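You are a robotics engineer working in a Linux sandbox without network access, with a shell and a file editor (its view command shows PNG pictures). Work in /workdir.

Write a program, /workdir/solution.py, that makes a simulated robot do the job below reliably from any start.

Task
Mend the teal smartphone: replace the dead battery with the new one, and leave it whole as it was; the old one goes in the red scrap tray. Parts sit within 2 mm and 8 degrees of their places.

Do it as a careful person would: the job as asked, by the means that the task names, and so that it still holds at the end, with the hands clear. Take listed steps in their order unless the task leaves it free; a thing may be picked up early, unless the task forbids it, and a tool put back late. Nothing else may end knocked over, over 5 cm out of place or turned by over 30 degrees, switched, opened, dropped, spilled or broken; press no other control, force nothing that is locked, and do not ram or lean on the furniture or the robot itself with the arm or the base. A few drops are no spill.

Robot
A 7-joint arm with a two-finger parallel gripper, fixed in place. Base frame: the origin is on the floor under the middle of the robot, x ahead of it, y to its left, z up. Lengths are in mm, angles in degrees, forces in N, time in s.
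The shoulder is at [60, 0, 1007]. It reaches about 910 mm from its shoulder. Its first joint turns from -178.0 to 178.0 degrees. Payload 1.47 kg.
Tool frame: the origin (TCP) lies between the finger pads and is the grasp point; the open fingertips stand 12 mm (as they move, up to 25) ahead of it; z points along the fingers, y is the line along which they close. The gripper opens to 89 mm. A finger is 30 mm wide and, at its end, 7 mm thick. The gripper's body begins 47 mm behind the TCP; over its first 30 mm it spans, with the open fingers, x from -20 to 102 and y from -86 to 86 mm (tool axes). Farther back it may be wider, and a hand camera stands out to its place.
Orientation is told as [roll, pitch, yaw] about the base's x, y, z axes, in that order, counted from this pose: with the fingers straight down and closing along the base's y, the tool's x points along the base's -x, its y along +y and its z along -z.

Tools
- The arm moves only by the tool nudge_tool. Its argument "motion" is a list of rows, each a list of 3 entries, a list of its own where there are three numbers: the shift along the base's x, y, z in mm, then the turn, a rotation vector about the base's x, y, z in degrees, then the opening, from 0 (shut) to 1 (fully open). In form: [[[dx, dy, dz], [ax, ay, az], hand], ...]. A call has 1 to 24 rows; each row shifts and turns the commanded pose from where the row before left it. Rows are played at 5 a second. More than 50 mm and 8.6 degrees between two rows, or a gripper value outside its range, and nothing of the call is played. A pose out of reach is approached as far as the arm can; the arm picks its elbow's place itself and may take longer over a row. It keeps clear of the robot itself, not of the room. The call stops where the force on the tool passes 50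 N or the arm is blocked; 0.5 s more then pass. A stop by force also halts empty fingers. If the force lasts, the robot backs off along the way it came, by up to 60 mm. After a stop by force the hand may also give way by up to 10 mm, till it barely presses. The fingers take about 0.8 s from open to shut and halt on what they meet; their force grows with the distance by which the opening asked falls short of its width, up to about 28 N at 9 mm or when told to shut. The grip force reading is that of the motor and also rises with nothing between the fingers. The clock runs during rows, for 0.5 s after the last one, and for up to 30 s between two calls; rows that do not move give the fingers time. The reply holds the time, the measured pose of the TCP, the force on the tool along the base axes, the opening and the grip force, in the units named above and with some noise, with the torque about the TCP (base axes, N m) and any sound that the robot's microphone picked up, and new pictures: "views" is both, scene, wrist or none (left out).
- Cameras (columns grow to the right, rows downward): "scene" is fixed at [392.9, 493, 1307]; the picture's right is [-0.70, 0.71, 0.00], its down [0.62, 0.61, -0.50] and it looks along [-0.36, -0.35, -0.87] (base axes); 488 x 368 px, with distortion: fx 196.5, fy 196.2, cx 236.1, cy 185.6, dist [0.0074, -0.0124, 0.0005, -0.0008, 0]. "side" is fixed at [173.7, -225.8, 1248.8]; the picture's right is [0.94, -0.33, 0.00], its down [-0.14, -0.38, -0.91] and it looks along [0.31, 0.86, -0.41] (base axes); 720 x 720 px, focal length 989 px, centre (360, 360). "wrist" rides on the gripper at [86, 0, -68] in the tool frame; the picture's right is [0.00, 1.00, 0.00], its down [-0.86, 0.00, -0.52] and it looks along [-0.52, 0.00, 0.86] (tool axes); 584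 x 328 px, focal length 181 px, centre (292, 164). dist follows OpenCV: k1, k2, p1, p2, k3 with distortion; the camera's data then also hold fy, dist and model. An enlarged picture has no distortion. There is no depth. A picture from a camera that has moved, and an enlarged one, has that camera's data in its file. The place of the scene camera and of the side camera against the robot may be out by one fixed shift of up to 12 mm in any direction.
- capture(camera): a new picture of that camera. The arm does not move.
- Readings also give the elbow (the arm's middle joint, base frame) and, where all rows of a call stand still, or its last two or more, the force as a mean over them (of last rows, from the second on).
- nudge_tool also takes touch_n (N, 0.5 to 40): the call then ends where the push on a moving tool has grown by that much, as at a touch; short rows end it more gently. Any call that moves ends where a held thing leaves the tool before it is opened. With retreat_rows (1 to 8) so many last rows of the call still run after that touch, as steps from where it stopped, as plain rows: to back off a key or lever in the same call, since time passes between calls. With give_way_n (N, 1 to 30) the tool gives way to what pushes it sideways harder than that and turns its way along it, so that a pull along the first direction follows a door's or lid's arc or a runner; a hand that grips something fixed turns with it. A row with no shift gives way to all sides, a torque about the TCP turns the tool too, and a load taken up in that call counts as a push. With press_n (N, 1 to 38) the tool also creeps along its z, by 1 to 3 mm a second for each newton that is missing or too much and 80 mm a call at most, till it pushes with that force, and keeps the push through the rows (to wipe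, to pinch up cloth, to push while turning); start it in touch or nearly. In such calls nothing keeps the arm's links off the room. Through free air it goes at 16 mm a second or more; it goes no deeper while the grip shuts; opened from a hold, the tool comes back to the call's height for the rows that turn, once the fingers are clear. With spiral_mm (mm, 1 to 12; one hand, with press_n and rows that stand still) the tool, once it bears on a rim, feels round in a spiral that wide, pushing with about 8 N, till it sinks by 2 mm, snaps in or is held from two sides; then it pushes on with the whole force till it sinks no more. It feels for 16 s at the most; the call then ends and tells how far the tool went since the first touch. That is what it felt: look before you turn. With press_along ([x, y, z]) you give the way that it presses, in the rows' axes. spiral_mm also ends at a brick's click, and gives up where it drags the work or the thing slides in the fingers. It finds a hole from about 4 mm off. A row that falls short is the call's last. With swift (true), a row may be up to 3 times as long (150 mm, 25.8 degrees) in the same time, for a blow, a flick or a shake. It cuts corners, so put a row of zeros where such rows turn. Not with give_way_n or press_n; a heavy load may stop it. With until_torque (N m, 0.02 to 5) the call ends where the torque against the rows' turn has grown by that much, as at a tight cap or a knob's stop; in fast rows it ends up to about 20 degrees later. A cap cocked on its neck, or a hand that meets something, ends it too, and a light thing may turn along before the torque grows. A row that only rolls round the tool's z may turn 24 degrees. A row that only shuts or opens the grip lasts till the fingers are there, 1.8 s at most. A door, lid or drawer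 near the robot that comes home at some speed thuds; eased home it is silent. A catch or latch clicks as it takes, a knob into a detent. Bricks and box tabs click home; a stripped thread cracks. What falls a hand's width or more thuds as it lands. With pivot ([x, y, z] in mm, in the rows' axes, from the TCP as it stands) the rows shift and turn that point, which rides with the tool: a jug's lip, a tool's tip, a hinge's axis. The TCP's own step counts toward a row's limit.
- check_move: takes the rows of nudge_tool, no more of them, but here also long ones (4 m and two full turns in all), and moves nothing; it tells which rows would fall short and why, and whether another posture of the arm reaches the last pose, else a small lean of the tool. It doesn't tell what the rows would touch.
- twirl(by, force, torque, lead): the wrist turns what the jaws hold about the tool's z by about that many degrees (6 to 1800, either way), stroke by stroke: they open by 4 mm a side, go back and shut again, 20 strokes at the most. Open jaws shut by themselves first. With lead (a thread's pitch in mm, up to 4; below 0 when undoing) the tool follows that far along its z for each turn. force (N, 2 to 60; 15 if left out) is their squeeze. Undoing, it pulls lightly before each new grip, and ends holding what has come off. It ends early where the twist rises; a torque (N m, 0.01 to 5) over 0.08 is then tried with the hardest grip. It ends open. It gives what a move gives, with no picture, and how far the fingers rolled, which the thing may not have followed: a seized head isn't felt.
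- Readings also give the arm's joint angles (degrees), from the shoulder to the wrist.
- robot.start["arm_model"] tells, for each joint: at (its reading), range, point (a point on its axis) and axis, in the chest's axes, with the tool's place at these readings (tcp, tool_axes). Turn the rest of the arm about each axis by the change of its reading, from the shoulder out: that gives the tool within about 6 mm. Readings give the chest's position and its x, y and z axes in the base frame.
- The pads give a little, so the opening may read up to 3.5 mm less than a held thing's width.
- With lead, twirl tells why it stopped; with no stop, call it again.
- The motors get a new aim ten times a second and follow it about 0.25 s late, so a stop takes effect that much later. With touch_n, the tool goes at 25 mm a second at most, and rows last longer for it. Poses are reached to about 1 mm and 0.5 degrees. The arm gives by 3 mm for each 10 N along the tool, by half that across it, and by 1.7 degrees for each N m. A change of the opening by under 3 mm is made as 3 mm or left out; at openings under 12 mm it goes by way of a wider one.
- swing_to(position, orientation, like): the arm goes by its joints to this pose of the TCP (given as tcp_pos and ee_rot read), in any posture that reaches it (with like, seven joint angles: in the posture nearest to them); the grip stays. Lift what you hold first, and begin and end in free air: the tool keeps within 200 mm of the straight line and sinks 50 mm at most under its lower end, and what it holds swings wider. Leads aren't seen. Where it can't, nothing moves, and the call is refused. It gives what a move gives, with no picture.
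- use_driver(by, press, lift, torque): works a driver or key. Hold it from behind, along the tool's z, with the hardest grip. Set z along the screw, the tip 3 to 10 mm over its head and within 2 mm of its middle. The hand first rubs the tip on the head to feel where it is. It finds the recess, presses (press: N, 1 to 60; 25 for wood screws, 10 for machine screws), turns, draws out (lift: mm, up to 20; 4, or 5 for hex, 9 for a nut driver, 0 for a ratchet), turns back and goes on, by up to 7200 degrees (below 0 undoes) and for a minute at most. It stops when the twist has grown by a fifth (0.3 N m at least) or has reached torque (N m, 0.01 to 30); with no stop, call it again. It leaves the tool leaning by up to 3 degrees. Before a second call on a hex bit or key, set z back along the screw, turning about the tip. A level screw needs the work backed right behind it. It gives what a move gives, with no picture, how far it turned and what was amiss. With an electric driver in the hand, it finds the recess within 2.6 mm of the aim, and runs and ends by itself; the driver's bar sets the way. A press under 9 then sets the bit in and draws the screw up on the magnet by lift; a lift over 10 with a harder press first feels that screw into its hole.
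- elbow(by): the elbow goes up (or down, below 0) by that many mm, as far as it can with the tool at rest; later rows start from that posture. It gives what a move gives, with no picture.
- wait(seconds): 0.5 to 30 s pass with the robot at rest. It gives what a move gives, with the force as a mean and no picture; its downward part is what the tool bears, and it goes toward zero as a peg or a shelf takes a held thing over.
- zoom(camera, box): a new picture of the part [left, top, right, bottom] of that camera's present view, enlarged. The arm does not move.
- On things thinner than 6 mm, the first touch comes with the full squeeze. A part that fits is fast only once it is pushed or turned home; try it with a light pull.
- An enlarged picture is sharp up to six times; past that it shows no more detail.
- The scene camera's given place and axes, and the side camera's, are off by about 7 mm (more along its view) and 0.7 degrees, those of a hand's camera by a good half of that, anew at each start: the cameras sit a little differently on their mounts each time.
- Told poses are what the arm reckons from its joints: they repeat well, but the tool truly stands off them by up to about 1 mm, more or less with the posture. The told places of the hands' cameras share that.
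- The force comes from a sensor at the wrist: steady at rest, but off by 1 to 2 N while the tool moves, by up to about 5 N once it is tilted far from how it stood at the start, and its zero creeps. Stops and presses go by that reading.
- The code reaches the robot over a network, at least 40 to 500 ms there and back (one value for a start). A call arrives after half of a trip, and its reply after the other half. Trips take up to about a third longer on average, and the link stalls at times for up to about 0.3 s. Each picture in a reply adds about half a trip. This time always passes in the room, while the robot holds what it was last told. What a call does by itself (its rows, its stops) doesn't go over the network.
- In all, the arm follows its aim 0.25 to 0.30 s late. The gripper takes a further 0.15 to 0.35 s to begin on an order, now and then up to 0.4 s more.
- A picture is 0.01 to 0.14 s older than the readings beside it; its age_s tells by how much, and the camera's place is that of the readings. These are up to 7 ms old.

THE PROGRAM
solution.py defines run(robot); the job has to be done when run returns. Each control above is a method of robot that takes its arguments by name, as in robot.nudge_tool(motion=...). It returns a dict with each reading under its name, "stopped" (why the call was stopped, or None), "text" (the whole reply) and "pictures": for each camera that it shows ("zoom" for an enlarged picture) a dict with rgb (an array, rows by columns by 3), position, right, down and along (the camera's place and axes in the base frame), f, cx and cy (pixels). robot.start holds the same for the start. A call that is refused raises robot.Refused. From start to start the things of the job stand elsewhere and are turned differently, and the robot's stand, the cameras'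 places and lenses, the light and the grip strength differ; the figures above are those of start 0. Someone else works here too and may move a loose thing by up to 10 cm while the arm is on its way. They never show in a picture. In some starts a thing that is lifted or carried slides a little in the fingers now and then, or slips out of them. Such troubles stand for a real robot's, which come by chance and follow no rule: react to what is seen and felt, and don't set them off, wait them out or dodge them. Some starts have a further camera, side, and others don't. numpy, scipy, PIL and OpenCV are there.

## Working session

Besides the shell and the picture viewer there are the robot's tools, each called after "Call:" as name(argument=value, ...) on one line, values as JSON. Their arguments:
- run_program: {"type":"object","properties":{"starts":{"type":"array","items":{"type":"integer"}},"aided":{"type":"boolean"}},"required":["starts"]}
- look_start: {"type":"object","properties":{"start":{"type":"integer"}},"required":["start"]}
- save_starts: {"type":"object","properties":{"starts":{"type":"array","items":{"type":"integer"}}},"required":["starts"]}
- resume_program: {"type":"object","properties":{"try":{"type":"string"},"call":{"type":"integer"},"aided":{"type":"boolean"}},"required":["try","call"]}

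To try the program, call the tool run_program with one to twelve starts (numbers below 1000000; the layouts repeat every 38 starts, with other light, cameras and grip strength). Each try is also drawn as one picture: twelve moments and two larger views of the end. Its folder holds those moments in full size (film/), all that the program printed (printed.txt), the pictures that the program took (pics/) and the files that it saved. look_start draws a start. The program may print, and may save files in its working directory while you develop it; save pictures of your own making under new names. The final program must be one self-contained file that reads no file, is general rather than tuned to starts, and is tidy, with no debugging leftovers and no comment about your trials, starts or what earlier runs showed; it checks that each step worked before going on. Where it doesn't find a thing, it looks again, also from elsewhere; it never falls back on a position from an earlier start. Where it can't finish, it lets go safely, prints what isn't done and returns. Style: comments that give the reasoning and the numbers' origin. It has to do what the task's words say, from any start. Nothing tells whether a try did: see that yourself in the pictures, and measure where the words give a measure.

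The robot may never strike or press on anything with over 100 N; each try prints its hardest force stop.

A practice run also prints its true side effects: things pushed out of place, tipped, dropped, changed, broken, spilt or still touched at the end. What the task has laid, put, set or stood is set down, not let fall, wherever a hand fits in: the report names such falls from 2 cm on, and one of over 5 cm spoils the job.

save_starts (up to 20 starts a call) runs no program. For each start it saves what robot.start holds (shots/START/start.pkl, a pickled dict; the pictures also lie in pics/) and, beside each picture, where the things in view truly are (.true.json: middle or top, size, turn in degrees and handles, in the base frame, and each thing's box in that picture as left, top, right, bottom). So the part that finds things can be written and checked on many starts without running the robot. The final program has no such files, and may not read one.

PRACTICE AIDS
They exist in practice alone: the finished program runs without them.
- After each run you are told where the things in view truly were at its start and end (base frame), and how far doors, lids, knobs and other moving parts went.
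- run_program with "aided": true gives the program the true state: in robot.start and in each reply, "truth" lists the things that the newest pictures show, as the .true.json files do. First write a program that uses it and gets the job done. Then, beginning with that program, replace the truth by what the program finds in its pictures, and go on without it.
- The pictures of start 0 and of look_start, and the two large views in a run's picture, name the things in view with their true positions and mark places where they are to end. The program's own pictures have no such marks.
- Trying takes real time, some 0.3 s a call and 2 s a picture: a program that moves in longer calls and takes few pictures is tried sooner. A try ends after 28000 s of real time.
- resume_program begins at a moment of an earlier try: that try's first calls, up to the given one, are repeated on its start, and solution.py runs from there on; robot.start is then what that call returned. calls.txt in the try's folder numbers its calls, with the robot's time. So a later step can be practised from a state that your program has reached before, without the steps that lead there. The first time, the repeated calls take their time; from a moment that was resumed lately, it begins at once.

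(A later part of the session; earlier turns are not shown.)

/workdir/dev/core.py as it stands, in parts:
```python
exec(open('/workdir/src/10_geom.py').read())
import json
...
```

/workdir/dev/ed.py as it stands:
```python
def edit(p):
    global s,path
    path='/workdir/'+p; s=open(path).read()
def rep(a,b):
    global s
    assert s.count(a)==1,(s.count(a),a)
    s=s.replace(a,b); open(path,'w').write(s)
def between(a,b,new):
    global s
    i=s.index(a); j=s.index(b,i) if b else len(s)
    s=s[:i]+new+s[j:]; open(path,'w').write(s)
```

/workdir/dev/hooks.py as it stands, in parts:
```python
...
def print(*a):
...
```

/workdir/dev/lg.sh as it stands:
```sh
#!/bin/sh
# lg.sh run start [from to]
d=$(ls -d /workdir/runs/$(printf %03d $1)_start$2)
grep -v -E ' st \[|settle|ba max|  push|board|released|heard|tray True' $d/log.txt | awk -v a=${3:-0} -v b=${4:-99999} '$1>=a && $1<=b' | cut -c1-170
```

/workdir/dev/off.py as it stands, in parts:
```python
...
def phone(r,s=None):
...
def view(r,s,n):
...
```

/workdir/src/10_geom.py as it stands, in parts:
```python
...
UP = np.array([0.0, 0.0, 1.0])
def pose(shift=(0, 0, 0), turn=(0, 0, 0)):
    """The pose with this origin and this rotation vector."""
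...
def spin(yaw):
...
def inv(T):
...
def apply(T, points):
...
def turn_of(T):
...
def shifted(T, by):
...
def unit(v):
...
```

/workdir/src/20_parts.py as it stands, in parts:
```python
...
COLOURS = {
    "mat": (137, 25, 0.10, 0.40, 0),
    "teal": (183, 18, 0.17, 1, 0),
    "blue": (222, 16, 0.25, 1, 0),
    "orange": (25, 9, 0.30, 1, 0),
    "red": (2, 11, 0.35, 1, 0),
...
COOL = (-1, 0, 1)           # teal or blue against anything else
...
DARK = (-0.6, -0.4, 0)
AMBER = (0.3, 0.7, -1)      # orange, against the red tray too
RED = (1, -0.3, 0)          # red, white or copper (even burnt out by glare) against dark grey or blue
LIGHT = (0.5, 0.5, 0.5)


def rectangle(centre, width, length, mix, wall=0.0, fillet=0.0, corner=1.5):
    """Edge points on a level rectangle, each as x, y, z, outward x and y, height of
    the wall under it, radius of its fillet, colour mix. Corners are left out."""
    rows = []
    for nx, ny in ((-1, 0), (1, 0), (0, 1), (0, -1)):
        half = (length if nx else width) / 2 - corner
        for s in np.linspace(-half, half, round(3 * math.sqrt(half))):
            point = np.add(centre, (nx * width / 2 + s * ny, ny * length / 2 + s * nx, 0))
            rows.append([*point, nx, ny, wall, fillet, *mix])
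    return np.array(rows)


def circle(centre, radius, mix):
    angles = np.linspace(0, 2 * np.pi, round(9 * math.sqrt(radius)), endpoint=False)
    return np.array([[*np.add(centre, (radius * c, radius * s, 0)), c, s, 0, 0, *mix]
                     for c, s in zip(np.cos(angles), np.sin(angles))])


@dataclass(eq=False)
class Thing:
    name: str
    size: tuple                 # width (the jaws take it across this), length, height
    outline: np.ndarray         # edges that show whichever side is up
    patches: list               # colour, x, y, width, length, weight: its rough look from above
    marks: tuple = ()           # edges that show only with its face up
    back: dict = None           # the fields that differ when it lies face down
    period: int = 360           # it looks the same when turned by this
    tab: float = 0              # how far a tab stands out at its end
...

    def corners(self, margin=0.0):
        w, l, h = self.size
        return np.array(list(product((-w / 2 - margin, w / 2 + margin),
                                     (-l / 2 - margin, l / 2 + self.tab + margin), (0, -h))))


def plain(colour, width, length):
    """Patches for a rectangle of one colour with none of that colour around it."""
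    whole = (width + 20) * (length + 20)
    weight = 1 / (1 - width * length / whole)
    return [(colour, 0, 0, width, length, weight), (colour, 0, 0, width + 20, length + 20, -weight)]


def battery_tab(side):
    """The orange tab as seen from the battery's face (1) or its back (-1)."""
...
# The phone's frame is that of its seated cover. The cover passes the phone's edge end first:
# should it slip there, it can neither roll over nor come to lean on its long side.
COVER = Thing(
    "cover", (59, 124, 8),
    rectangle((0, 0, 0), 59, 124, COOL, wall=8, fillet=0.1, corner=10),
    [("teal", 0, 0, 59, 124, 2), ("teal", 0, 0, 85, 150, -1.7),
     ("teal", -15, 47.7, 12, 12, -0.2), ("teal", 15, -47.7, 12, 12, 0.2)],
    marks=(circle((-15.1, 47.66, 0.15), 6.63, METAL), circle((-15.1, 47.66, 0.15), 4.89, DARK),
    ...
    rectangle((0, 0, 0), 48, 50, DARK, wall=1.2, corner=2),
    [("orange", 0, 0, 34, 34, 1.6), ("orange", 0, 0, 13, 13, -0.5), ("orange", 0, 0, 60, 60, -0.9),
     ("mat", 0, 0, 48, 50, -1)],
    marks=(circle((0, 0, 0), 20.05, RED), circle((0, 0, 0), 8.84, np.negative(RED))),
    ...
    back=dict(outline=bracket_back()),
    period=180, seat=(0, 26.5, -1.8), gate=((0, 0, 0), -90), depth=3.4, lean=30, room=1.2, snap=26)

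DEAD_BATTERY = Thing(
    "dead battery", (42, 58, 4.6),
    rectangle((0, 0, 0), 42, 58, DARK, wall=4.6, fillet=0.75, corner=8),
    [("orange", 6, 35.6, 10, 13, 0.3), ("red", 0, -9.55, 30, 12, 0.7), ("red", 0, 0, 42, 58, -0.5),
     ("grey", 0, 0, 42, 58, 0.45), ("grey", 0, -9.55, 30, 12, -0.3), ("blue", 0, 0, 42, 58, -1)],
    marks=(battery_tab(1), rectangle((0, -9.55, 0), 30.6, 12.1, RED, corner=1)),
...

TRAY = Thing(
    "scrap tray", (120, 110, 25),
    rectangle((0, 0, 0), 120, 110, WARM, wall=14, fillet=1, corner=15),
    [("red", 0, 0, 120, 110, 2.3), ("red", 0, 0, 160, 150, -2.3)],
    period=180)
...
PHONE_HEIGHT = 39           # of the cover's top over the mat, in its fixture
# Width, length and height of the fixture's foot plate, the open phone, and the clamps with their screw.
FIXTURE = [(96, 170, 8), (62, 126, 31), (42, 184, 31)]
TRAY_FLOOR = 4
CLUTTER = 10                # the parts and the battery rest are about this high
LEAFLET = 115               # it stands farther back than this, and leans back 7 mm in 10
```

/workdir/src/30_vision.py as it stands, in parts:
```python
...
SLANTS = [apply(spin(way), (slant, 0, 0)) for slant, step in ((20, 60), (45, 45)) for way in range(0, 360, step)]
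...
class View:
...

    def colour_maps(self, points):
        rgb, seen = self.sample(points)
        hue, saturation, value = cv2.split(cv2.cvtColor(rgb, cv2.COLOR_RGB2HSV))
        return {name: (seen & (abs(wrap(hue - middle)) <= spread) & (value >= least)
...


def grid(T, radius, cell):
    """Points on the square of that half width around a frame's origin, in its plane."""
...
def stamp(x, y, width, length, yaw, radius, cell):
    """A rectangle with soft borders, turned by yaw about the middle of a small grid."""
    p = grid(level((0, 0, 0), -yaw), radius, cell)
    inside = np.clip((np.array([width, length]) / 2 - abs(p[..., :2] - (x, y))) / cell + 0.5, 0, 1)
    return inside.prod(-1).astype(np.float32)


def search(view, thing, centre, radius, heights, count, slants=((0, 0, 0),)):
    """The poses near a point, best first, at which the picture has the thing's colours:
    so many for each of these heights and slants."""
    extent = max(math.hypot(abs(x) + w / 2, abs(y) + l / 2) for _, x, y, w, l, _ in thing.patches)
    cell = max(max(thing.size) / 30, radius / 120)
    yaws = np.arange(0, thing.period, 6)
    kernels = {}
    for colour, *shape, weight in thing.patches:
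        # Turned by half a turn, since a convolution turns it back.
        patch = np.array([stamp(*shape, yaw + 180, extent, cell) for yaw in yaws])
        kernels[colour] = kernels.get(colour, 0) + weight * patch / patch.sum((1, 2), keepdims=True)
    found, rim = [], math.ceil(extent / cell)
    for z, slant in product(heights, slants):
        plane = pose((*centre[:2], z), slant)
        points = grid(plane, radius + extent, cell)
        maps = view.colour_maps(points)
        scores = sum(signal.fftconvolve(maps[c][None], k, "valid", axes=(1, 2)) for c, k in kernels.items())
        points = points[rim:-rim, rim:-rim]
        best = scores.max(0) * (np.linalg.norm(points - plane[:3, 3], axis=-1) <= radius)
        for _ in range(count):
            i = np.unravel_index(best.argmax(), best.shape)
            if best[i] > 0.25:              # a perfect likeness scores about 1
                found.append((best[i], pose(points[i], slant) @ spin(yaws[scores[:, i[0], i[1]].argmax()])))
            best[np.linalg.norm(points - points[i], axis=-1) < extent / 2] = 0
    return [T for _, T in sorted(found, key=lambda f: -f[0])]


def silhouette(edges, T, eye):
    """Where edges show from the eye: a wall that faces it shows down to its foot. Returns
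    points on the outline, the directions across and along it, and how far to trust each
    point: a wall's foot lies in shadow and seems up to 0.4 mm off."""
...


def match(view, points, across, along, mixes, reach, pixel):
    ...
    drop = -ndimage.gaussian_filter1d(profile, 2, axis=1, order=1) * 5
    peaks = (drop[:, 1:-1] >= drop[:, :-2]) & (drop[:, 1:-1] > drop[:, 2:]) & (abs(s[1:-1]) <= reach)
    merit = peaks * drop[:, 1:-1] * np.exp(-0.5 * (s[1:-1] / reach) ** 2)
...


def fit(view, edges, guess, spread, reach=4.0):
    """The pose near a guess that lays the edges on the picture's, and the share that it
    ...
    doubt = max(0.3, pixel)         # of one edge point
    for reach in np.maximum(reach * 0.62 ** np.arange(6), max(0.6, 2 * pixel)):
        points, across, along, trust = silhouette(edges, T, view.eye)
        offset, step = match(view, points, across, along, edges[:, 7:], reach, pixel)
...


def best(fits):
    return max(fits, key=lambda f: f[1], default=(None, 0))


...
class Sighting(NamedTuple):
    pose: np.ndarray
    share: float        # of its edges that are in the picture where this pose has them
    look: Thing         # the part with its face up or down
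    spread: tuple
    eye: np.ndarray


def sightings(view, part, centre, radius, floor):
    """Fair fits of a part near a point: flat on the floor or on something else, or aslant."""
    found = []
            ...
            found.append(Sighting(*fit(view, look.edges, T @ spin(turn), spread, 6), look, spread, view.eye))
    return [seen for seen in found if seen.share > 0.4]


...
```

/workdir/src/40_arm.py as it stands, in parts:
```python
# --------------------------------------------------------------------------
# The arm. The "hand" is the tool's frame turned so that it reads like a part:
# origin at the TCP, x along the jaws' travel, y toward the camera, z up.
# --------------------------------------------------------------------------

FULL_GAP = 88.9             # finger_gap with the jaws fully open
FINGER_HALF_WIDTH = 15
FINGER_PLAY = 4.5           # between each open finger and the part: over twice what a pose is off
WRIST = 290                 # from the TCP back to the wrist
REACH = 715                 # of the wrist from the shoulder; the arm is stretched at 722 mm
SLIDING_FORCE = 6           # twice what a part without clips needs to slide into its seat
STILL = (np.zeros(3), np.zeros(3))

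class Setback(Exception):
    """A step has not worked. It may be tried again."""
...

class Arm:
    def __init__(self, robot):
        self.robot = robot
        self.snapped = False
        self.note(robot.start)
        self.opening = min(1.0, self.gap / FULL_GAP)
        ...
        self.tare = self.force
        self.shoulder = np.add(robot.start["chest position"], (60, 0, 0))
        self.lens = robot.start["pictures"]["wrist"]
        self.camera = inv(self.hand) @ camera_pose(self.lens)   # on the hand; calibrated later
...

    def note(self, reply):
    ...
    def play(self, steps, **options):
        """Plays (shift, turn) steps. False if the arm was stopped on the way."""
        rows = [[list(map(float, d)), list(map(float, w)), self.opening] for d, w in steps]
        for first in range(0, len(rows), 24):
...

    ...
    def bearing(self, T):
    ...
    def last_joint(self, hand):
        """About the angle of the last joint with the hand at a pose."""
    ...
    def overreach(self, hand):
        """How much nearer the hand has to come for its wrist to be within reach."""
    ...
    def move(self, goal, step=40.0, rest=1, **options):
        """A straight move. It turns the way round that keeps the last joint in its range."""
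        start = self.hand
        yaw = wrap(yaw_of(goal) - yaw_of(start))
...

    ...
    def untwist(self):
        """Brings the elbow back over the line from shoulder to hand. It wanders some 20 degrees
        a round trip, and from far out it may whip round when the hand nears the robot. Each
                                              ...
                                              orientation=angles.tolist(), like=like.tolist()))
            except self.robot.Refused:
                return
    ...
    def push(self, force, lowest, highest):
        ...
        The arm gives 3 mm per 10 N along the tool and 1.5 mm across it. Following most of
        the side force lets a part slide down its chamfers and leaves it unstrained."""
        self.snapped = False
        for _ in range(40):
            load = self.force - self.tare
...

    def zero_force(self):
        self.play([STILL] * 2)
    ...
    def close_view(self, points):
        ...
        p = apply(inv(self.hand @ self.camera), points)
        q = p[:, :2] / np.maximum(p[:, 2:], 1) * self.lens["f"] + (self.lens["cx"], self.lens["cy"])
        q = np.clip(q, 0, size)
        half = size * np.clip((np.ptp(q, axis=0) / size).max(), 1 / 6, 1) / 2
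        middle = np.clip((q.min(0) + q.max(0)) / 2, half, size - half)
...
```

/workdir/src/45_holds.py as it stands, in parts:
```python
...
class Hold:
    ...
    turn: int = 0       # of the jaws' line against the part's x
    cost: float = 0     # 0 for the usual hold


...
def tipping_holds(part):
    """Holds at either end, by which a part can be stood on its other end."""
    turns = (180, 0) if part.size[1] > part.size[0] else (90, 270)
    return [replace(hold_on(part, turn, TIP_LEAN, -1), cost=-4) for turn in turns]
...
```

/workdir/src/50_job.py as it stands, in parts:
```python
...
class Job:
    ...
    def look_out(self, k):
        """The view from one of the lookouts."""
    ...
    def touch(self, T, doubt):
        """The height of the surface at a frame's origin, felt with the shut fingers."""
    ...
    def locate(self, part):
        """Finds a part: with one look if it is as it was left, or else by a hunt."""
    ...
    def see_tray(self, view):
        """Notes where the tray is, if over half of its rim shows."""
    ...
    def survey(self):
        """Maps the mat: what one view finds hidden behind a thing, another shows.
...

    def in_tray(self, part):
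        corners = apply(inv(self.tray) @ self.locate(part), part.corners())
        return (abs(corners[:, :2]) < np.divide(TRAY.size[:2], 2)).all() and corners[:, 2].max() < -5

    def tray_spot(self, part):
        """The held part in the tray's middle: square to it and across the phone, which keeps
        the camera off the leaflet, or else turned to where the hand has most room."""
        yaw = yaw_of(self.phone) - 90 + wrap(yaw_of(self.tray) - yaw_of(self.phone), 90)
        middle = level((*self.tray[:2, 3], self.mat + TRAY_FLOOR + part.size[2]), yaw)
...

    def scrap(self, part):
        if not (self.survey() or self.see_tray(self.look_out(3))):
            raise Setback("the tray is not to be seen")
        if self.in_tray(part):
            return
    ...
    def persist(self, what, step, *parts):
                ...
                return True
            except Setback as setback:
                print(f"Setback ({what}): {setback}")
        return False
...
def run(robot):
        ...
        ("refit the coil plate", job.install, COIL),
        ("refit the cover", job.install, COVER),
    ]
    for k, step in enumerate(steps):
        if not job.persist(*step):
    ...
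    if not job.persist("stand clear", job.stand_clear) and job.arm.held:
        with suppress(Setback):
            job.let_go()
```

```bash
cd /workdir && sh dev/lg.sh 38 93 | grep -v -E 'shut|Done' | cut -c1-150 | sed -n 4,50p; echo; sh dev/lg.sh 38 87 | grep -E 'new battery|Setback|HOLD|stradd' | cut -c1-150; grep -h 'shut' runs/038_*/log.txt | grep -v 'shut 0' | sed 's/.*\[//; s/\]//' | awk '{f=sqrt($1^2+$2^2+$3^2); print int(f+.5)}' | sort -n | uniq -c | tr '\n' ' '
```

```text
    44 #29  touch -0.55 F [-0.04 -0.15  0.69]
    44 #29  calib [282.34 580.18 779.54   0.     0.    45.06] cam [ 2.27  4.88  2.18  0.3  -0.17 -0.26] (1.0, 1.0, 45, 0.94)
    55 #39  measure cover [ 0.1 -0.   0.1 -0.  -0.   0. ] q0.96 n 2 T[0, -1, -5] y0 t0
    68 #48  picked cover [ 0.27 -0.41 -0.67  0.08  0.19 -0.13] 59.3
    68 #48  spot for cover [112. -96. -31.   0.   0.   0.]
    73 #52  grip cover [-0.01 -0.73 -0.79  0.13  0.17 -0.02] [0.94] 59.3
    85 #61  measure cover [111.7 -96.  -31.   -0.   -0.   -0.4] q0.91 n 2 T[112, -97, -36] y0 t0
    94 #69  measure coil plate [ -0.4 -12.2  -2.    0.1  -0.   -0. ] q0.75 n 2 T[0, -13, -6] y0 t0
   106 #77  picked coil plate [ 0.46 -0.42  0.21 -0.02 -0.1   0.02] 48.1
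   106 #77  spot for coil plate [-148.  -40.  -33.    0.    0.    0.]
   110 #81  grip coil plate [-0.06 -0.46  0.07  0.16 -0.19  0.16] [0.83] 48.1
   127 #93  measure coil plate [-147.7  -38.8  -33.1    0.1   -0.     0. ] q0.91 n 2 T[-147, -39, -37] y0 t0
   135 #101 measure connector bracket [ 0.1 26.5 -1.8 -0.   0.   0.1] q0.92 n 2 T[0, 26, -5] y0 t0
   147 #110 picked connector bracket [ 0.02  0.55  0.23 -0.01 -0.26  0.03] 35.9
   147 #110 spot for connector bracket [ 76.   28.  -34.5  -0.   -0.  -90. ]
   153 #113 grip connector bracket [-0.06  0.86  0.33 -0.17 -0.26 -0.06] (0.76, 0.82, 31, 0.03) 35.9
   168 #123 measure connector bracket [ 76.5  28.  -34.5   0.   -0.  -90.1] q1.00 n 2 T[77, 28, -38] y-90 t0
   180 #133 measure dead battery [ -0.4 -12.4  -3.6  -0.    0.   -0.1] q0.77 n 2 T[0, -6, -7] y0 t0
   198 #148 picked dead battery [-0.07 -0.25 -0.09 -0.12  0.13  0.22] 42.0
   204 #153 grip dead battery [-0.02 -0.99 -0.4   0.12  0.13 -0.05] [0.82] 42.0
   216 #162 measure dead battery [-160.5   59.4  -30.4    0.     0.   -89.8] q0.82 n 2 T[-154, 59, -34] y-90 t0
   240 #175 sight new battery [ -96.1 -129.9  -22.1   -0.1   -0.   -13.2] q0.95 m0.95  n 381 T[-95, -124, -26] y-13 t0
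   252 #177 measure new battery [ -96.5 -129.8  -22.1   -0.1   -0.   -13. ] q0.97 n 2 T[-95, -124, -26] y-13 t0
   273 #195 picked new battery [ 0.12 -0.48 -0.02 -0.05 -0.04 -0.05] 42.0
   278 #200 grip new battery [-0.02 -1.16 -0.38  0.17 -0.08 -0.18] [0.88] 42.0
   305 #224 measure new battery [ -0.4 -12.5  -3.6  -0.1  -0.    0. ] q0.91 n 2 T[0, -6, -7] y0 t0
   315 #231 touch 0.1 F [0.1  0.14 0.17]
   328 #241 measure connector bracket [ 76.5  28.4 -34.5   0.   -0.  -90.1] q1.00 n 2 T[77, 28, -38] y-90 t0
   348 #257 >> Setback (refit the connector bracket): the fingers do not close on it
   364 #268 measure connector bracket [ 76.5  28.4 -34.5   0.   -0.  -90.1] q0.00 n 2 T[151, 47, -38] y-84 t0
   376 #274 sight connector bracket none at [ 77.  28. -34.] n 0 T[151, 47, -38] y-84 t0
   393 #281 sight connector bracket [151.3  46.9 -34.6  -0.    0.   95.6] q1.00 m0.75  n 213 T[151, 47, -38] y-84 t0
   402 #284 measure connector bracket [151.8  47.  -34.5   0.   -0.  -84.4] q1.00 n 2 T[151, 47, -38] y-84 t0
   417 #296 picked connector bracket [-0.49  0.15  0.02 -0.2   0.   -0.05] 35.9
   424 #301 grip connector bracket [-0.04 -0.67 -0.   -0.33 -0.03 -0.15] [0.89] 35.9
   452 #324 measure connector bracket [ 0.2 26.7 -1.8 -0.   0.  -0. ] q0.92 n 2 T[0, 26, -5] y0 t0
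   463 #331 touch -0.32 F [0.32 0.19 0.81]
   475 #342 measure coil plate [-147.7  -38.9  -33.2    0.2   -0.     0.1] q0.92 n 2 T[-147, -39, -37] y0 t0
   491 #354 picked coil plate [ 0.16  0.6  -0.22  0.21 -0.   -0.17] 48.1
   495 #359 grip coil plate [-0.06 -0.22 -0.16  0.18 -0.04  0.08] (0.71, 0.71, 31, 0.28) 48.1
   524 #383 measure coil plate [  0.6 -11.6  -2.    0.1  -0.    0.2] q0.86 n 2 T[0, -12, -6] y0 t0
   533 #390 touch -0.34 F [-0.2  -0.22  0.38]
   545 #400 measure cover [111.9 -96.  -31.   -0.    0.   -0.4] q0.91 n 2 T[112, -97, -36] y0 t0
   566 #417 picked cover [ 0.47  0.07 -0.21 -0.04  0.2  -0.01] 58.7
   572 #423 grip cover [ 0.04 -0.35 -0.14  0.07  0.19  0.2 ] [0.96] 58.7
   608 #453 measure cover [ 0.   0.   0.1 -0.   0.   0.1] q0.94 n 2 T[0, -1, -5] y0 t0
   617 #459 touch -0.3 F [-0.07 -0.27  0.6 ]

   275 #187 sight new battery [-110.8  -92.6  -22.2   -0.1    0.     0.3] q0.98 m0.98  n 385 T[-111, -86, -25] y0 t0
   286 #189 measure new battery [-110.8  -92.1  -22.2   -0.1    0.     0.5] q0.96 n 2 T[-111, -86, -25] y0 t0
   301 #199 picked new battery [-0.19  0.23 -0.36  0.09  0.    0.16] 42.1
   306 #202 >> Setback (fit the new battery): it slipped out of the fingers
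   337 #216 sight new battery [-57.6 -40.8 -28.2  -1.2 -13.7   6.4] q0.89 m0.84  n 498 T[-59, -35, -31] y7 t14
   347 #218 measure new battery [-57.9 -39.9 -28.3  -1.1 -13.7   6.4] q0.88 n 2 T[-59, -35, -31] y7 t14
   347 #219 HOLD new battery turn 270 [-10. -15.] cost 4.2 slope 2
   365 #228 straddle [ 0.24 -0.9  -2.55 -0.01  0.11 -0.14] F [-0.1 -0.1  0.1]
   370 #231 picked new battery [ 0.37  7.22  0.98  0.09 -0.02  0.43] 58.3
   370 #231 spot for new battery [-204.   -64.   -34.4    0.     0.     0. ]
   391 #243 measure new battery [-203.2  -64.8  -34.4   -0.    -0.    -1.1] q0.97 n 2 T[-204, -59, -37] y-1 t0
   408 #255 picked new battery [-0.32 -0.22  0.05  0.16  0.09 -0.11] 42.1
   414 #260 grip new battery [ 0.25 -0.97  0.07  0.49  0.01 -0.16] (0.77, 0.77, 31, 0.29) 42.1
   444 #284 measure new battery [  0.1 -12.5  -3.6  -0.1   0.    0.2] q0.96 n 2 T[0, -6, -6] y0 t0
   455 #291 >> Done: fit the new battery
     55 0      27 1       2 2 
```

```bash
cd /workdir && cp -r src src_v3 && cat > /tmp/e.py <<'E'
exec(open('/workdir/dev/ed.py').read())
edit('src/10_geom.py')
s='''"""Replaces the battery of the teal smartphone.

The leaflet's order: cover, coil plate and connector bracket come off and are laid on the
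mat; the dead battery goes to the scrap tray; the new one goes in; the three parts go back.

The fits leave under a millimetre, so all work is done by the hand camera, calibrated on
the phone itself, and by touch. A part and its seat are measured with that same camera just
before they are joined, which cancels most of its error. Every step ends with a check, and
starts afresh from what it sees if a part has slipped or been moved.
"""

'''+s
open(path,'w').write(s)

edit('src/50_job.py')
between('''    def in_tray(self, part):''','''    def tray_spot''','''    def in_tray(self, part):
        """Whether all of a part is inside the tray and under its rim, as both are seen now."""
        if not (self.survey() or self.see_tray(self.look_out(3))):
            raise Setback("the tray is not to be seen")
        corners = apply(inv(self.tray) @ self.locate(part), part.corners())
        return (abs(corners[:, :2]) < np.divide(TRAY.size[:2], 2)).all() and corners[:, 2].max() < -5

''')
rep('''    def scrap(self, part):
        if not (self.survey() or self.see_tray(self.look_out(3))):
            raise Setback("the tray is not to be seen")
''','''    def scrap(self, part):
        """Lays a part in the tray, unless it is there already."""
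''')
rep('''        ("refit the cover", job.install, COVER),
''','''        ("refit the cover", job.install, COVER),
        ("see that the dead battery is still in the tray", job.scrap, DEAD_BATTERY),
''')
rep('''            except Setback as setback:
''','''            except (Setback, self.robot.Refused) as setback:
''')
rep("with suppress(Setback):","with suppress(Setback, robot.Refused):")
E
python3 /tmp/e.py; cat src/*.py | awk 'length>105 {print NR": "length": "$0}'; python3 - <<'E'
import ast,re
src=''.join(open(f).read() for f in sorted(__import__('glob').glob('/workdir/src/*.py')))
t=ast.parse(src); names=set()
for n in ast.walk(t):
    if isinstance(n,(ast.FunctionDef,ast.ClassDef)): names.add(n.name)
    if isinstance(n,(ast.Import,ast.ImportFrom)): names|={a.asname or a.name for a in n.names}
    if isinstance(n,ast.Name) and isinstance(n.ctx,ast.Store): names.add(n.id)
    if isinstance(n,ast.Attribute) and isinstance(n.ctx,ast.Store): names.add(n.attr)
print([n for n in names if len(re.findall(r'\b'+n+r'\b',src))<2])
E
```

```text
236: 110:     back=dict(patches=plain("grey", 42, 58) + [("orange", -6, 35.6, 10, 13, 0.3), ("blue", 0, 0, 42, 58, -1)],
243: 106:     patches=[("blue", 0, 0, 42, 58, 1.7), ("blue", 0, 0, 62, 78, -1.4), ("orange", 6, 35.6, 10, 13, 0.3)],
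245: 109:     back=dict(patches=plain("blue", 42, 58) + [("orange", -6, 35.6, 10, 13, 0.3)], marks=(battery_tab(-1),)))
284: 113: SLANTS = [apply(spin(way), (slant, 0, 0)) for slant, step in ((20, 60), (45, 45)) for way in range(0, 360, step)]
351: 108:         scores = sum(signal.fftconvolve(maps[c][None], k, "valid", axes=(1, 2)) for c, k in kernels.items())
357: 108:                 found.append((best[i], pose(points[i], slant) @ spin(yaws[scores[:, i[0], i[1]].argmax()])))
412: 108:             x = np.linalg.solve(J.T @ (J * w[:, None]) + np.diag(prior), J.T @ (w * offset) - prior * moved)
439: 107:         flats = search(view, look, centre, radius, floor + part.size[2] + np.array([0, 12, 24, 35]), 1)[:3]
443: 109:             found.append(Sighting(*fit(view, look.edges, T @ spin(turn), spread, 6), look, spread, view.eye))
454: 109:     a, b = (np.eye(3) - 0.96 * np.outer(ray, ray) for ray in unit(T[:3, 3] - np.array([seen.eye, view.eye])))
489: 107:              *product(side + np.array([0, 7, 14]), (-15, 0, 15), tip + np.array([12, 16, 20, 25, 32, 40])),
578: 106:         nearer = apply(spin(self.bearing(goal @ pose(WRIST * UP))), (-max(self.overreach(goal), 0), 0, 0))
898: 106:             hand = shifted(at_height(flat(T) @ spin(turn) @ hold.hand, self.top + HOVER), nearer * inward)
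899: 119:             if self.clash(hand, hold.width, self.green) == 0 and math.dist((hand @ arm.camera)[:3, 3], away_from) > 60:
914: 106:         turned = abs(wrap(yaw_of(seen.pose) - yaw_of(self.places.get(part, seen.pose)), seen.look.period))
1096: 111:                 for_part &= for_fingers & ~self.area(T, other.size[0] + 2 * FINGER_ROOM, 2 * FINGER_HALF_WIDTH)
1110: 109:                 fits &= self.arm.distance(points + apply(spin(heading) @ hold.hand, WRIST * UP)) < REACH - 12
1111: 115:             cost = np.linalg.norm(points - near[:3, 3], axis=-1) + abs(wrap(heading - yaw_of(near))) / 3 + 3 * back
1189: 114:             self.green |= self.area(T @ pose((0, part.tab / 2, 0)), part.size[0] + 8, part.size[1] + part.tab + 8)
1276: 117:         spots = [middle @ spin(turn) @ pose((0, -part.tab / 2, 0)) for turn in sorted(range(-180, 180, 15), key=abs)]
['run']
```

```bash
cd /workdir && cat > /tmp/e.py <<'E'
exec(open('/workdir/dev/ed.py').read())
edit('src/20_parts.py')
rep('''RED = (1, -0.3, 0)          # red, white or copper (even burnt out by glare) against dark grey or blue
LIGHT = (0.5, 0.5, 0.5)
''','''RED = (1, -0.3, 0)          # red, white or copper (even in glare) against dark grey or blue
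LIGHT = (0.5, 0.5, 0.5)     # plain brightness
''')
rep('''    """Edge points on a level rectangle, each as x, y, z, outward x and y, height of
    the wall under it, radius of its fillet, colour mix. Corners are left out."""''',
'''    """Edge points on a level rectangle, each as x, y, z, outward x and y, height of the
    wall under it, radius of its fillet, colour mix. Corners are left out. The number of
    points grows with the root of a side's length, so that short edges keep their say."""''')
rep('''def circle(centre, radius, mix):
''','''def circle(centre, radius, mix):
    """Edge points on a level circle, in the same form."""
''')
rep('''class Thing:
''','''class Thing:
    """A thing's size and look, and how it is handled. The weights of its patches are such
    that the right colours score about 1 and any one plain colour about 0."""

''')
rep('''    def corners(self, margin=0.0):
''','''    def corners(self, margin=0.0):
        """Of the box around it, tab included."""
''')
rep('''    return [(colour, 0, 0, width, length, weight), (colour, 0, 0, width + 20, length + 20, -weight)]
''','''    return [(colour, 0, 0, width, length, weight),
            (colour, 0, 0, width + 20, length + 20, -weight)]
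''')
rep('''# should it slip there, it can neither roll over nor come to lean on its long side.
''','''# should it slip there, it is least likely to roll over. Push fits need up to 30 N.
''')
rep('''    [("orange", 0, 0, 34, 34, 1.6), ("orange", 0, 0, 13, 13, -0.5), ("orange", 0, 0, 60, 60, -0.9),
     ("mat", 0, 0, 48, 50, -1)],''','''    [("orange", 0, 0, 34, 34, 1.6), ("orange", 0, 0, 13, 13, -0.5),
     ("orange", 0, 0, 60, 60, -0.9), ("mat", 0, 0, 48, 50, -1)],''')
rep('''    period=180, seat=(0, 26.5, -1.8), gate=((0, 0, 0), -90), depth=3.4, lean=30, room=1.2, snap=26)''',
'''    period=180, seat=(0, 26.5, -1.8), gate=((0, 0, 0), -90),
    depth=3.4, lean=30, room=1.2, snap=26)''')
between('''DEAD_BATTERY = Thing(''','''TRAY = Thing(''','''TAB_ON_FACE, TAB_ON_BACK = (("orange", x, 35.6, 10, 13, 0.3) for x in (6, -6))

DEAD_BATTERY = Thing(
    "dead battery", (42, 58, 4.6),
    rectangle((0, 0, 0), 42, 58, DARK, wall=4.6, fillet=0.75, corner=8),
    [TAB_ON_FACE, ("red", 0, -9.55, 30, 12, 0.7), ("red", 0, 0, 42, 58, -0.5),
     ("grey", 0, 0, 42, 58, 0.45), ("grey", 0, -9.55, 30, 12, -0.3), ("blue", 0, 0, 42, 58, -1)],
    marks=(battery_tab(1), rectangle((0, -9.55, 0), 30.6, 12.1, RED, corner=1)),
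    back=dict(patches=[*plain("grey", 42, 58), TAB_ON_BACK, ("blue", 0, 0, 42, 58, -1)],
              marks=(battery_tab(-1),)),
    tab=13.2, seat=(0, -12.6, -3.6), depth=3.3, room=3.5)

NEW_BATTERY = replace(
    DEAD_BATTERY, name="new battery",
    outline=rectangle((0, 0, 0), 42, 58, COOL, wall=4.6, fillet=0.75, corner=2),
    patches=[TAB_ON_FACE, ("blue", 0, 0, 42, 58, 1.7), ("blue", 0, 0, 62, 78, -1.4)],
    marks=(battery_tab(1), rectangle((0, -15.75, 0), 26.85, 10.8, RED, corner=1)),
    back=dict(patches=[*plain("blue", 42, 58), TAB_ON_BACK], marks=(battery_tab(-1),)))

''')
rep('''# Width, length and height of the fixture's foot plate, the open phone, and the clamps with their screw.
''','''# Width, length and height of the fixture's foot plate, the open phone, and the clamps.
''')
rep('''TRAY_FLOOR = 4
''','''TRAY_FLOOR = 4              # over the mat
''')
rep('''# it stands farther back than this, and leans back 7 mm in 10''','''# it stands over 20 mm farther back than this y, and leans 7 mm in 10''')

edit('src/30_vision.py')
rep('''# --------------------------------------------------------------------------


BLUR = 0.22     # no edge is sharper than this: the parts' own are rounded

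# How far a guess may be off: along x, y, z, then about them.
RESTING = (5, 5, 0.15, 0.2, 0.2, 4)     # on a support of known height
LYING = (5, 5, 4, 0.3, 0.3, 4)
ANYHOW = (6, 6, 8, 10, 10, 6)
HELD = (0.5, 2, 0.7, 1, 0.5, 0.7)
BOLTED = (1, 1, 0.3, 0.1, 0.1, 0.25)
''','''#
# A fit's "share" is the part of the edges that it finds in place. The right pose
# gives 0.7 to 1, less where the thing is partly hidden; chance gives up to 0.5.
# --------------------------------------------------------------------------

BLUR = 0.22     # no edge is sharper than this: the parts' own are rounded

# How far a guess may be off: along x, y, z, then about them.
RESTING = (5, 5, 0.15, 0.2, 0.2, 4)     # on a support of known height
LYING = (5, 5, 4, 0.3, 0.3, 4)          # level, on a support of unknown height
ANYHOW = (6, 6, 8, 10, 10, 6)
HELD = (0.5, 2, 0.7, 1, 0.5, 0.7)       # the jaws centre and square it, but it may slide
BOLTED = (1, 1, 0.3, 0.1, 0.1, 0.25)    # off only by the arm's own error
''')
rep('''SLANTS = [apply(spin(way), (slant, 0, 0)) for slant, step in ((20, 60), (45, 45)) for way in range(0, 360, step)]
''','''SLANTS = [apply(spin(way), (slant, 0, 0))
          for slant, step in ((20, 60), (45, 45)) for way in range(0, 360, step)]
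''')
rep('''    def colour_maps(self, points):
''','''    def colour_maps(self, points):
        """For each of the COLOURS, which of these points have it."""
''')
rep('''    inside = np.clip((np.array([width, length]) / 2 - abs(p[..., :2] - (x, y))) / cell + 0.5, 0, 1)
    return inside.prod(-1).astype(np.float32)
''','''    inside = np.array([width, length]) / 2 - abs(p[..., :2] - (x, y))
    return np.clip(inside / cell + 0.5, 0, 1).prod(-1).astype(np.float32)
''')
between('''    extent = max(math.hypot''','''def silhouette''','''    extent = max(math.hypot(abs(x) + w / 2, abs(y) + l / 2) for _, x, y, w, l, _ in thing.patches)
    # Steps of a thirtieth of its length and of 6 degrees leave it within a fit's reach.
    cell, yaws = max(max(thing.size) / 30, radius / 120), np.arange(0, thing.period, 6)
    kernels = {}
    for colour, *shape, weight in thing.patches:
        # Turned by half a turn, since a convolution turns it back.
        patch = np.array([stamp(*shape, yaw + 180, extent, cell) for yaw in yaws])
        kernels[colour] = kernels.get(colour, 0) + weight * patch / patch.sum((1, 2), keepdims=True)
    found, rim = [], math.ceil(extent / cell)
    for z, slant in product(heights, slants):
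        middle = np.array([*centre[:2], z])
        points = grid(pose(middle, slant), radius + extent, cell)
        maps = view.colour_maps(points)
        scores = sum(signal.fftconvolve(maps[colour][None], kernel, "valid", axes=(1, 2))
                     for colour, kernel in kernels.items())
        points = points[rim:-rim, rim:-rim]
        top = scores.max(0) * (np.linalg.norm(points - middle, axis=-1) <= radius)
        for _ in range(count):
            i = np.unravel_index(top.argmax(), top.shape)
            if top[i] > 0.25:               # a quarter of a perfect likeness
                yaw = yaws[scores[:, i[0], i[1]].argmax()]
                found.append((top[i], pose(points[i], slant) @ spin(yaw)))
            top[np.linalg.norm(points - points[i], axis=-1) < extent / 2] = 0
    return [T for _, T in sorted(found, key=lambda f: -f[0])]


''')
between('''    peaks = (drop[:, 1:-1]''','''def fit(view''','''    inner, at = drop[:, 1:-1], s[1:-1]
    peaks = (inner >= drop[:, :-2]) & (inner > drop[:, 2:]) & (abs(at) <= reach)
    merit = peaks * inner * np.exp(-0.5 * (at / reach) ** 2)
    # A parabola through the peak and its neighbours places it between the samples.
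    k, i = merit.argmax(1) + 1, np.arange(len(points))
    before, peak, after = drop[i, k - 1], drop[i, k], drop[i, k + 1]
    between = 0.5 * (before - after) / np.minimum(before - 2 * peak + after, -1e-6)
    return s[k] + ds * np.clip(between, -1, 1), peak * (merit.max(1) > 0) * seen


''')
rep('''    for reach in np.maximum(reach * 0.62 ** np.arange(6), max(0.6, 2 * pixel)):
''','''    # The reach shrinks to a tenth over six rounds, but not below two pixels.
    for reach in np.maximum(reach * 0.62 ** np.arange(6), max(0.6, 2 * pixel)):
''')
rep('''            x = np.linalg.solve(J.T @ (J * w[:, None]) + np.diag(prior), J.T @ (w * offset) - prior * moved)
''','''            x = np.linalg.solve(J.T @ (J * w[:, None]) + np.diag(prior),
                                J.T @ (w * offset) - prior * moved)
''')
rep('''def best(fits):
''','''def best(fits):
    """Of (pose, share) pairs, the one with the largest share."""
''')
rep('''    share: float        # of its edges that are in the picture where this pose has them
    look: Thing         # the part with its face up or down
    spread: tuple
    eye: np.ndarray
''','''    share: float
    look: Thing         # the part with its face up or down
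    spread: tuple       # the freedom that the fit had
    eye: np.ndarray     # where it was seen from
''')
between('''    """Fair fits of a part near a point''','''    return [seen for seen in found if seen.share > 0.4]''','''    """Fair fits of a part near a point: flat or aslant, on the floor or on something as
    high as the battery rest, the tray or the phone."""
    found, heights = [], floor + np.array([0, 12, 24, 35])
    for look in part.looks:
        flats = search(view, look, centre, radius, heights + part.size[2], 1)[:3]
        slants = search(view, look, centre, radius, heights[1:], 1, SLANTS)[:12]
        guesses = chain(product(flats, [LYING]), product(flats + slants, [ANYHOW]))
        for (guess, spread), turn in product(guesses, range(0, look.period, 90)):
            T, share = fit(view, look.edges, guess @ spin(turn), spread, 6)
            found.append(Sighting(T, share, look, spread, view.eye))
''')
between('''    a, b = (np.eye(3) - 0.96''',None,'''    rays = unit(T[:3, 3] - np.array([seen.eye, view.eye]))
    a, b = (np.eye(3) - (1 - (0.5 / 2.5) ** 2) * np.outer(ray, ray) for ray in rays)
    mean = seen.pose @ pose(turn=turn_of(inv(seen.pose) @ T) / 2)
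    mean[:3, 3] = np.linalg.solve(a + b, a @ seen.pose[:3, 3] + b @ T[:3, 3])
    agreed = share * math.exp(-(apart / 6) ** 4)
    return seen._replace(pose=mean, share=(seen.share + agreed) / 2)


''')

edit('src/40_arm.py')
rep('''             *product(side + np.array([0, 7, 14]), (-15, 0, 15), tip + np.array([12, 16, 20, 25, 32, 40])),
''','''             *product(side + np.array([0, 7, 14]), (-15, 0, 15),
                      tip + np.array([12, 16, 20, 25, 32, 40])),
''')
rep('''class Arm:
''','''class Arm:
    """Moves, touches and pictures, with the robot's last readings."""

''')
rep('''        self.shoulder = np.add(robot.start["chest position"], (60, 0, 0))
''','''        self.shoulder = np.add(robot.start["chest position"], SHOULDER)
''')
rep('''WRIST = 290 ''','''SHOULDER = (60, 0, 0)       # from the chest, by the data sheet
WRIST = 290 ''')
rep('''        """Plays (shift, turn) steps. False if the arm was stopped on the way."""
''','''        """Plays (shift, turn) steps, 24 to a call. False if the arm was stopped on the way."""
''')
rep('''        """A straight move. It turns the way round that keeps the last joint in its range."""
''','''        """A straight move in rows of up to this step and 8 degrees (8.6 are allowed). It turns
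        the way round that keeps the last joint in its range."""
''')
rep('''        nearer = apply(spin(self.bearing(goal @ pose(WRIST * UP))), (-max(self.overreach(goal), 0), 0, 0))
        if not self.move(shifted(goal, nearer), step):
''','''        inward = apply(spin(self.bearing(goal @ pose(WRIST * UP))), (-1, 0, 0))
        if not self.move(shifted(goal, max(self.overreach(goal), 0) * inward), step):
''')
between('''        """Brings the elbow back over''','''            except self.robot.Refused:''','''        """Brings the elbow back over the line from shoulder to hand. It wanders as the hand
        turns, and from far out it may whip round when the hand nears the robot. Each swing
        takes back 30 degrees at most, which keeps the (upright) hand within about 10 mm."""
        for _ in range(6):
            q = self.joints
            if abs(q[2]) < 10:
                return
            upright = (self.bearing(self.hand), q[1] * math.cos(math.radians(q[2])), 0, q[3], 0,
                       q[5], self.last_joint(self.hand))
            like = q + (upright - q) * min(1, 30 / abs(q[2]))
            tool = Rotation.from_matrix((self.hand @ spin(-90))[:3, :3])
            try:
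                self.note(self.robot.swing_to(
                    position=self.hand[:3, 3].tolist(), like=like.tolist(),
                    orientation=tool.as_euler("xyz", degrees=True).tolist()))
''')
between('''        self.snapped = False
        for _ in range(40):''','''    def zero_force''','''        def step(load, dz):
            self.play([((*0.12 * load[:2], dz), np.zeros(3)), STILL, STILL])

        self.snapped = False
        for _ in range(40):
            load = self.force - self.tare
            limit = force if self.hand[2, 3] < highest else SLIDING_FORCE
            if load[2] >= limit or self.snapped or self.hand[2, 3] <= lowest:
                break
            step(load, -np.clip((limit - load[2]) / 4, 1, 2) if load[2] > 3 else -1)
        height = self.hand[2, 3]
        for _ in range(20):
            load = self.force - self.tare
            if load[2] < 2.5:
                break
            step(load, np.clip(load[2] / 3.5, 1, 5))
        return height

''')
rep('''leaves it unstrained."""
''','''leaves it unstrained."""

''')
rep('''        q = p[:, :2] / np.maximum(p[:, 2:], 1) * self.lens["f"] + (self.lens["cx"], self.lens["cy"])
        q = np.clip(q, 0, size)
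''','''        q = p[:, :2] / np.maximum(p[:, 2:], 1) * self.lens["f"]
        q = np.clip(q + (self.lens["cx"], self.lens["cy"]), 0, size)
''')

edit('src/45_holds.py')
rep('''    cost: float = 0     # 0 for the usual hold
''','''    cost: float = 0     # 0 for the usual hold; the others need a second pick, which counts 4
''')
rep('''    """Holds at either end, by which a part can be stood on its other end."""
''','''    """Holds at either end, by which a part can be stood on its other end. They save a pick."""
''')
E
python3 /tmp/e.py; cat src/[1-4]*.py | awk 'length>100 {print NR": "length": "$0}'
```

```text
767: 103:     T = spin(hold.turn + 180) @ pose((0, -max(part.size) / 3, 0), (-TIP_TURN, 0, 0)) @ spin(-hold.turn)
```

```bash
cd /workdir && awk 'length>100 {print NR": "length}' src/50_job.py | tr '\n' ' '
```

```text
119: 102 132: 101 162: 106 163: 119 178: 106 182: 102 198: 103 255: 101 267: 103 268: 104 279: 105 325: 102 343: 101 360: 111 374: 109 375: 115 384: 105 453: 114 490: 101 496: 103 533: 101 540: 117 
```

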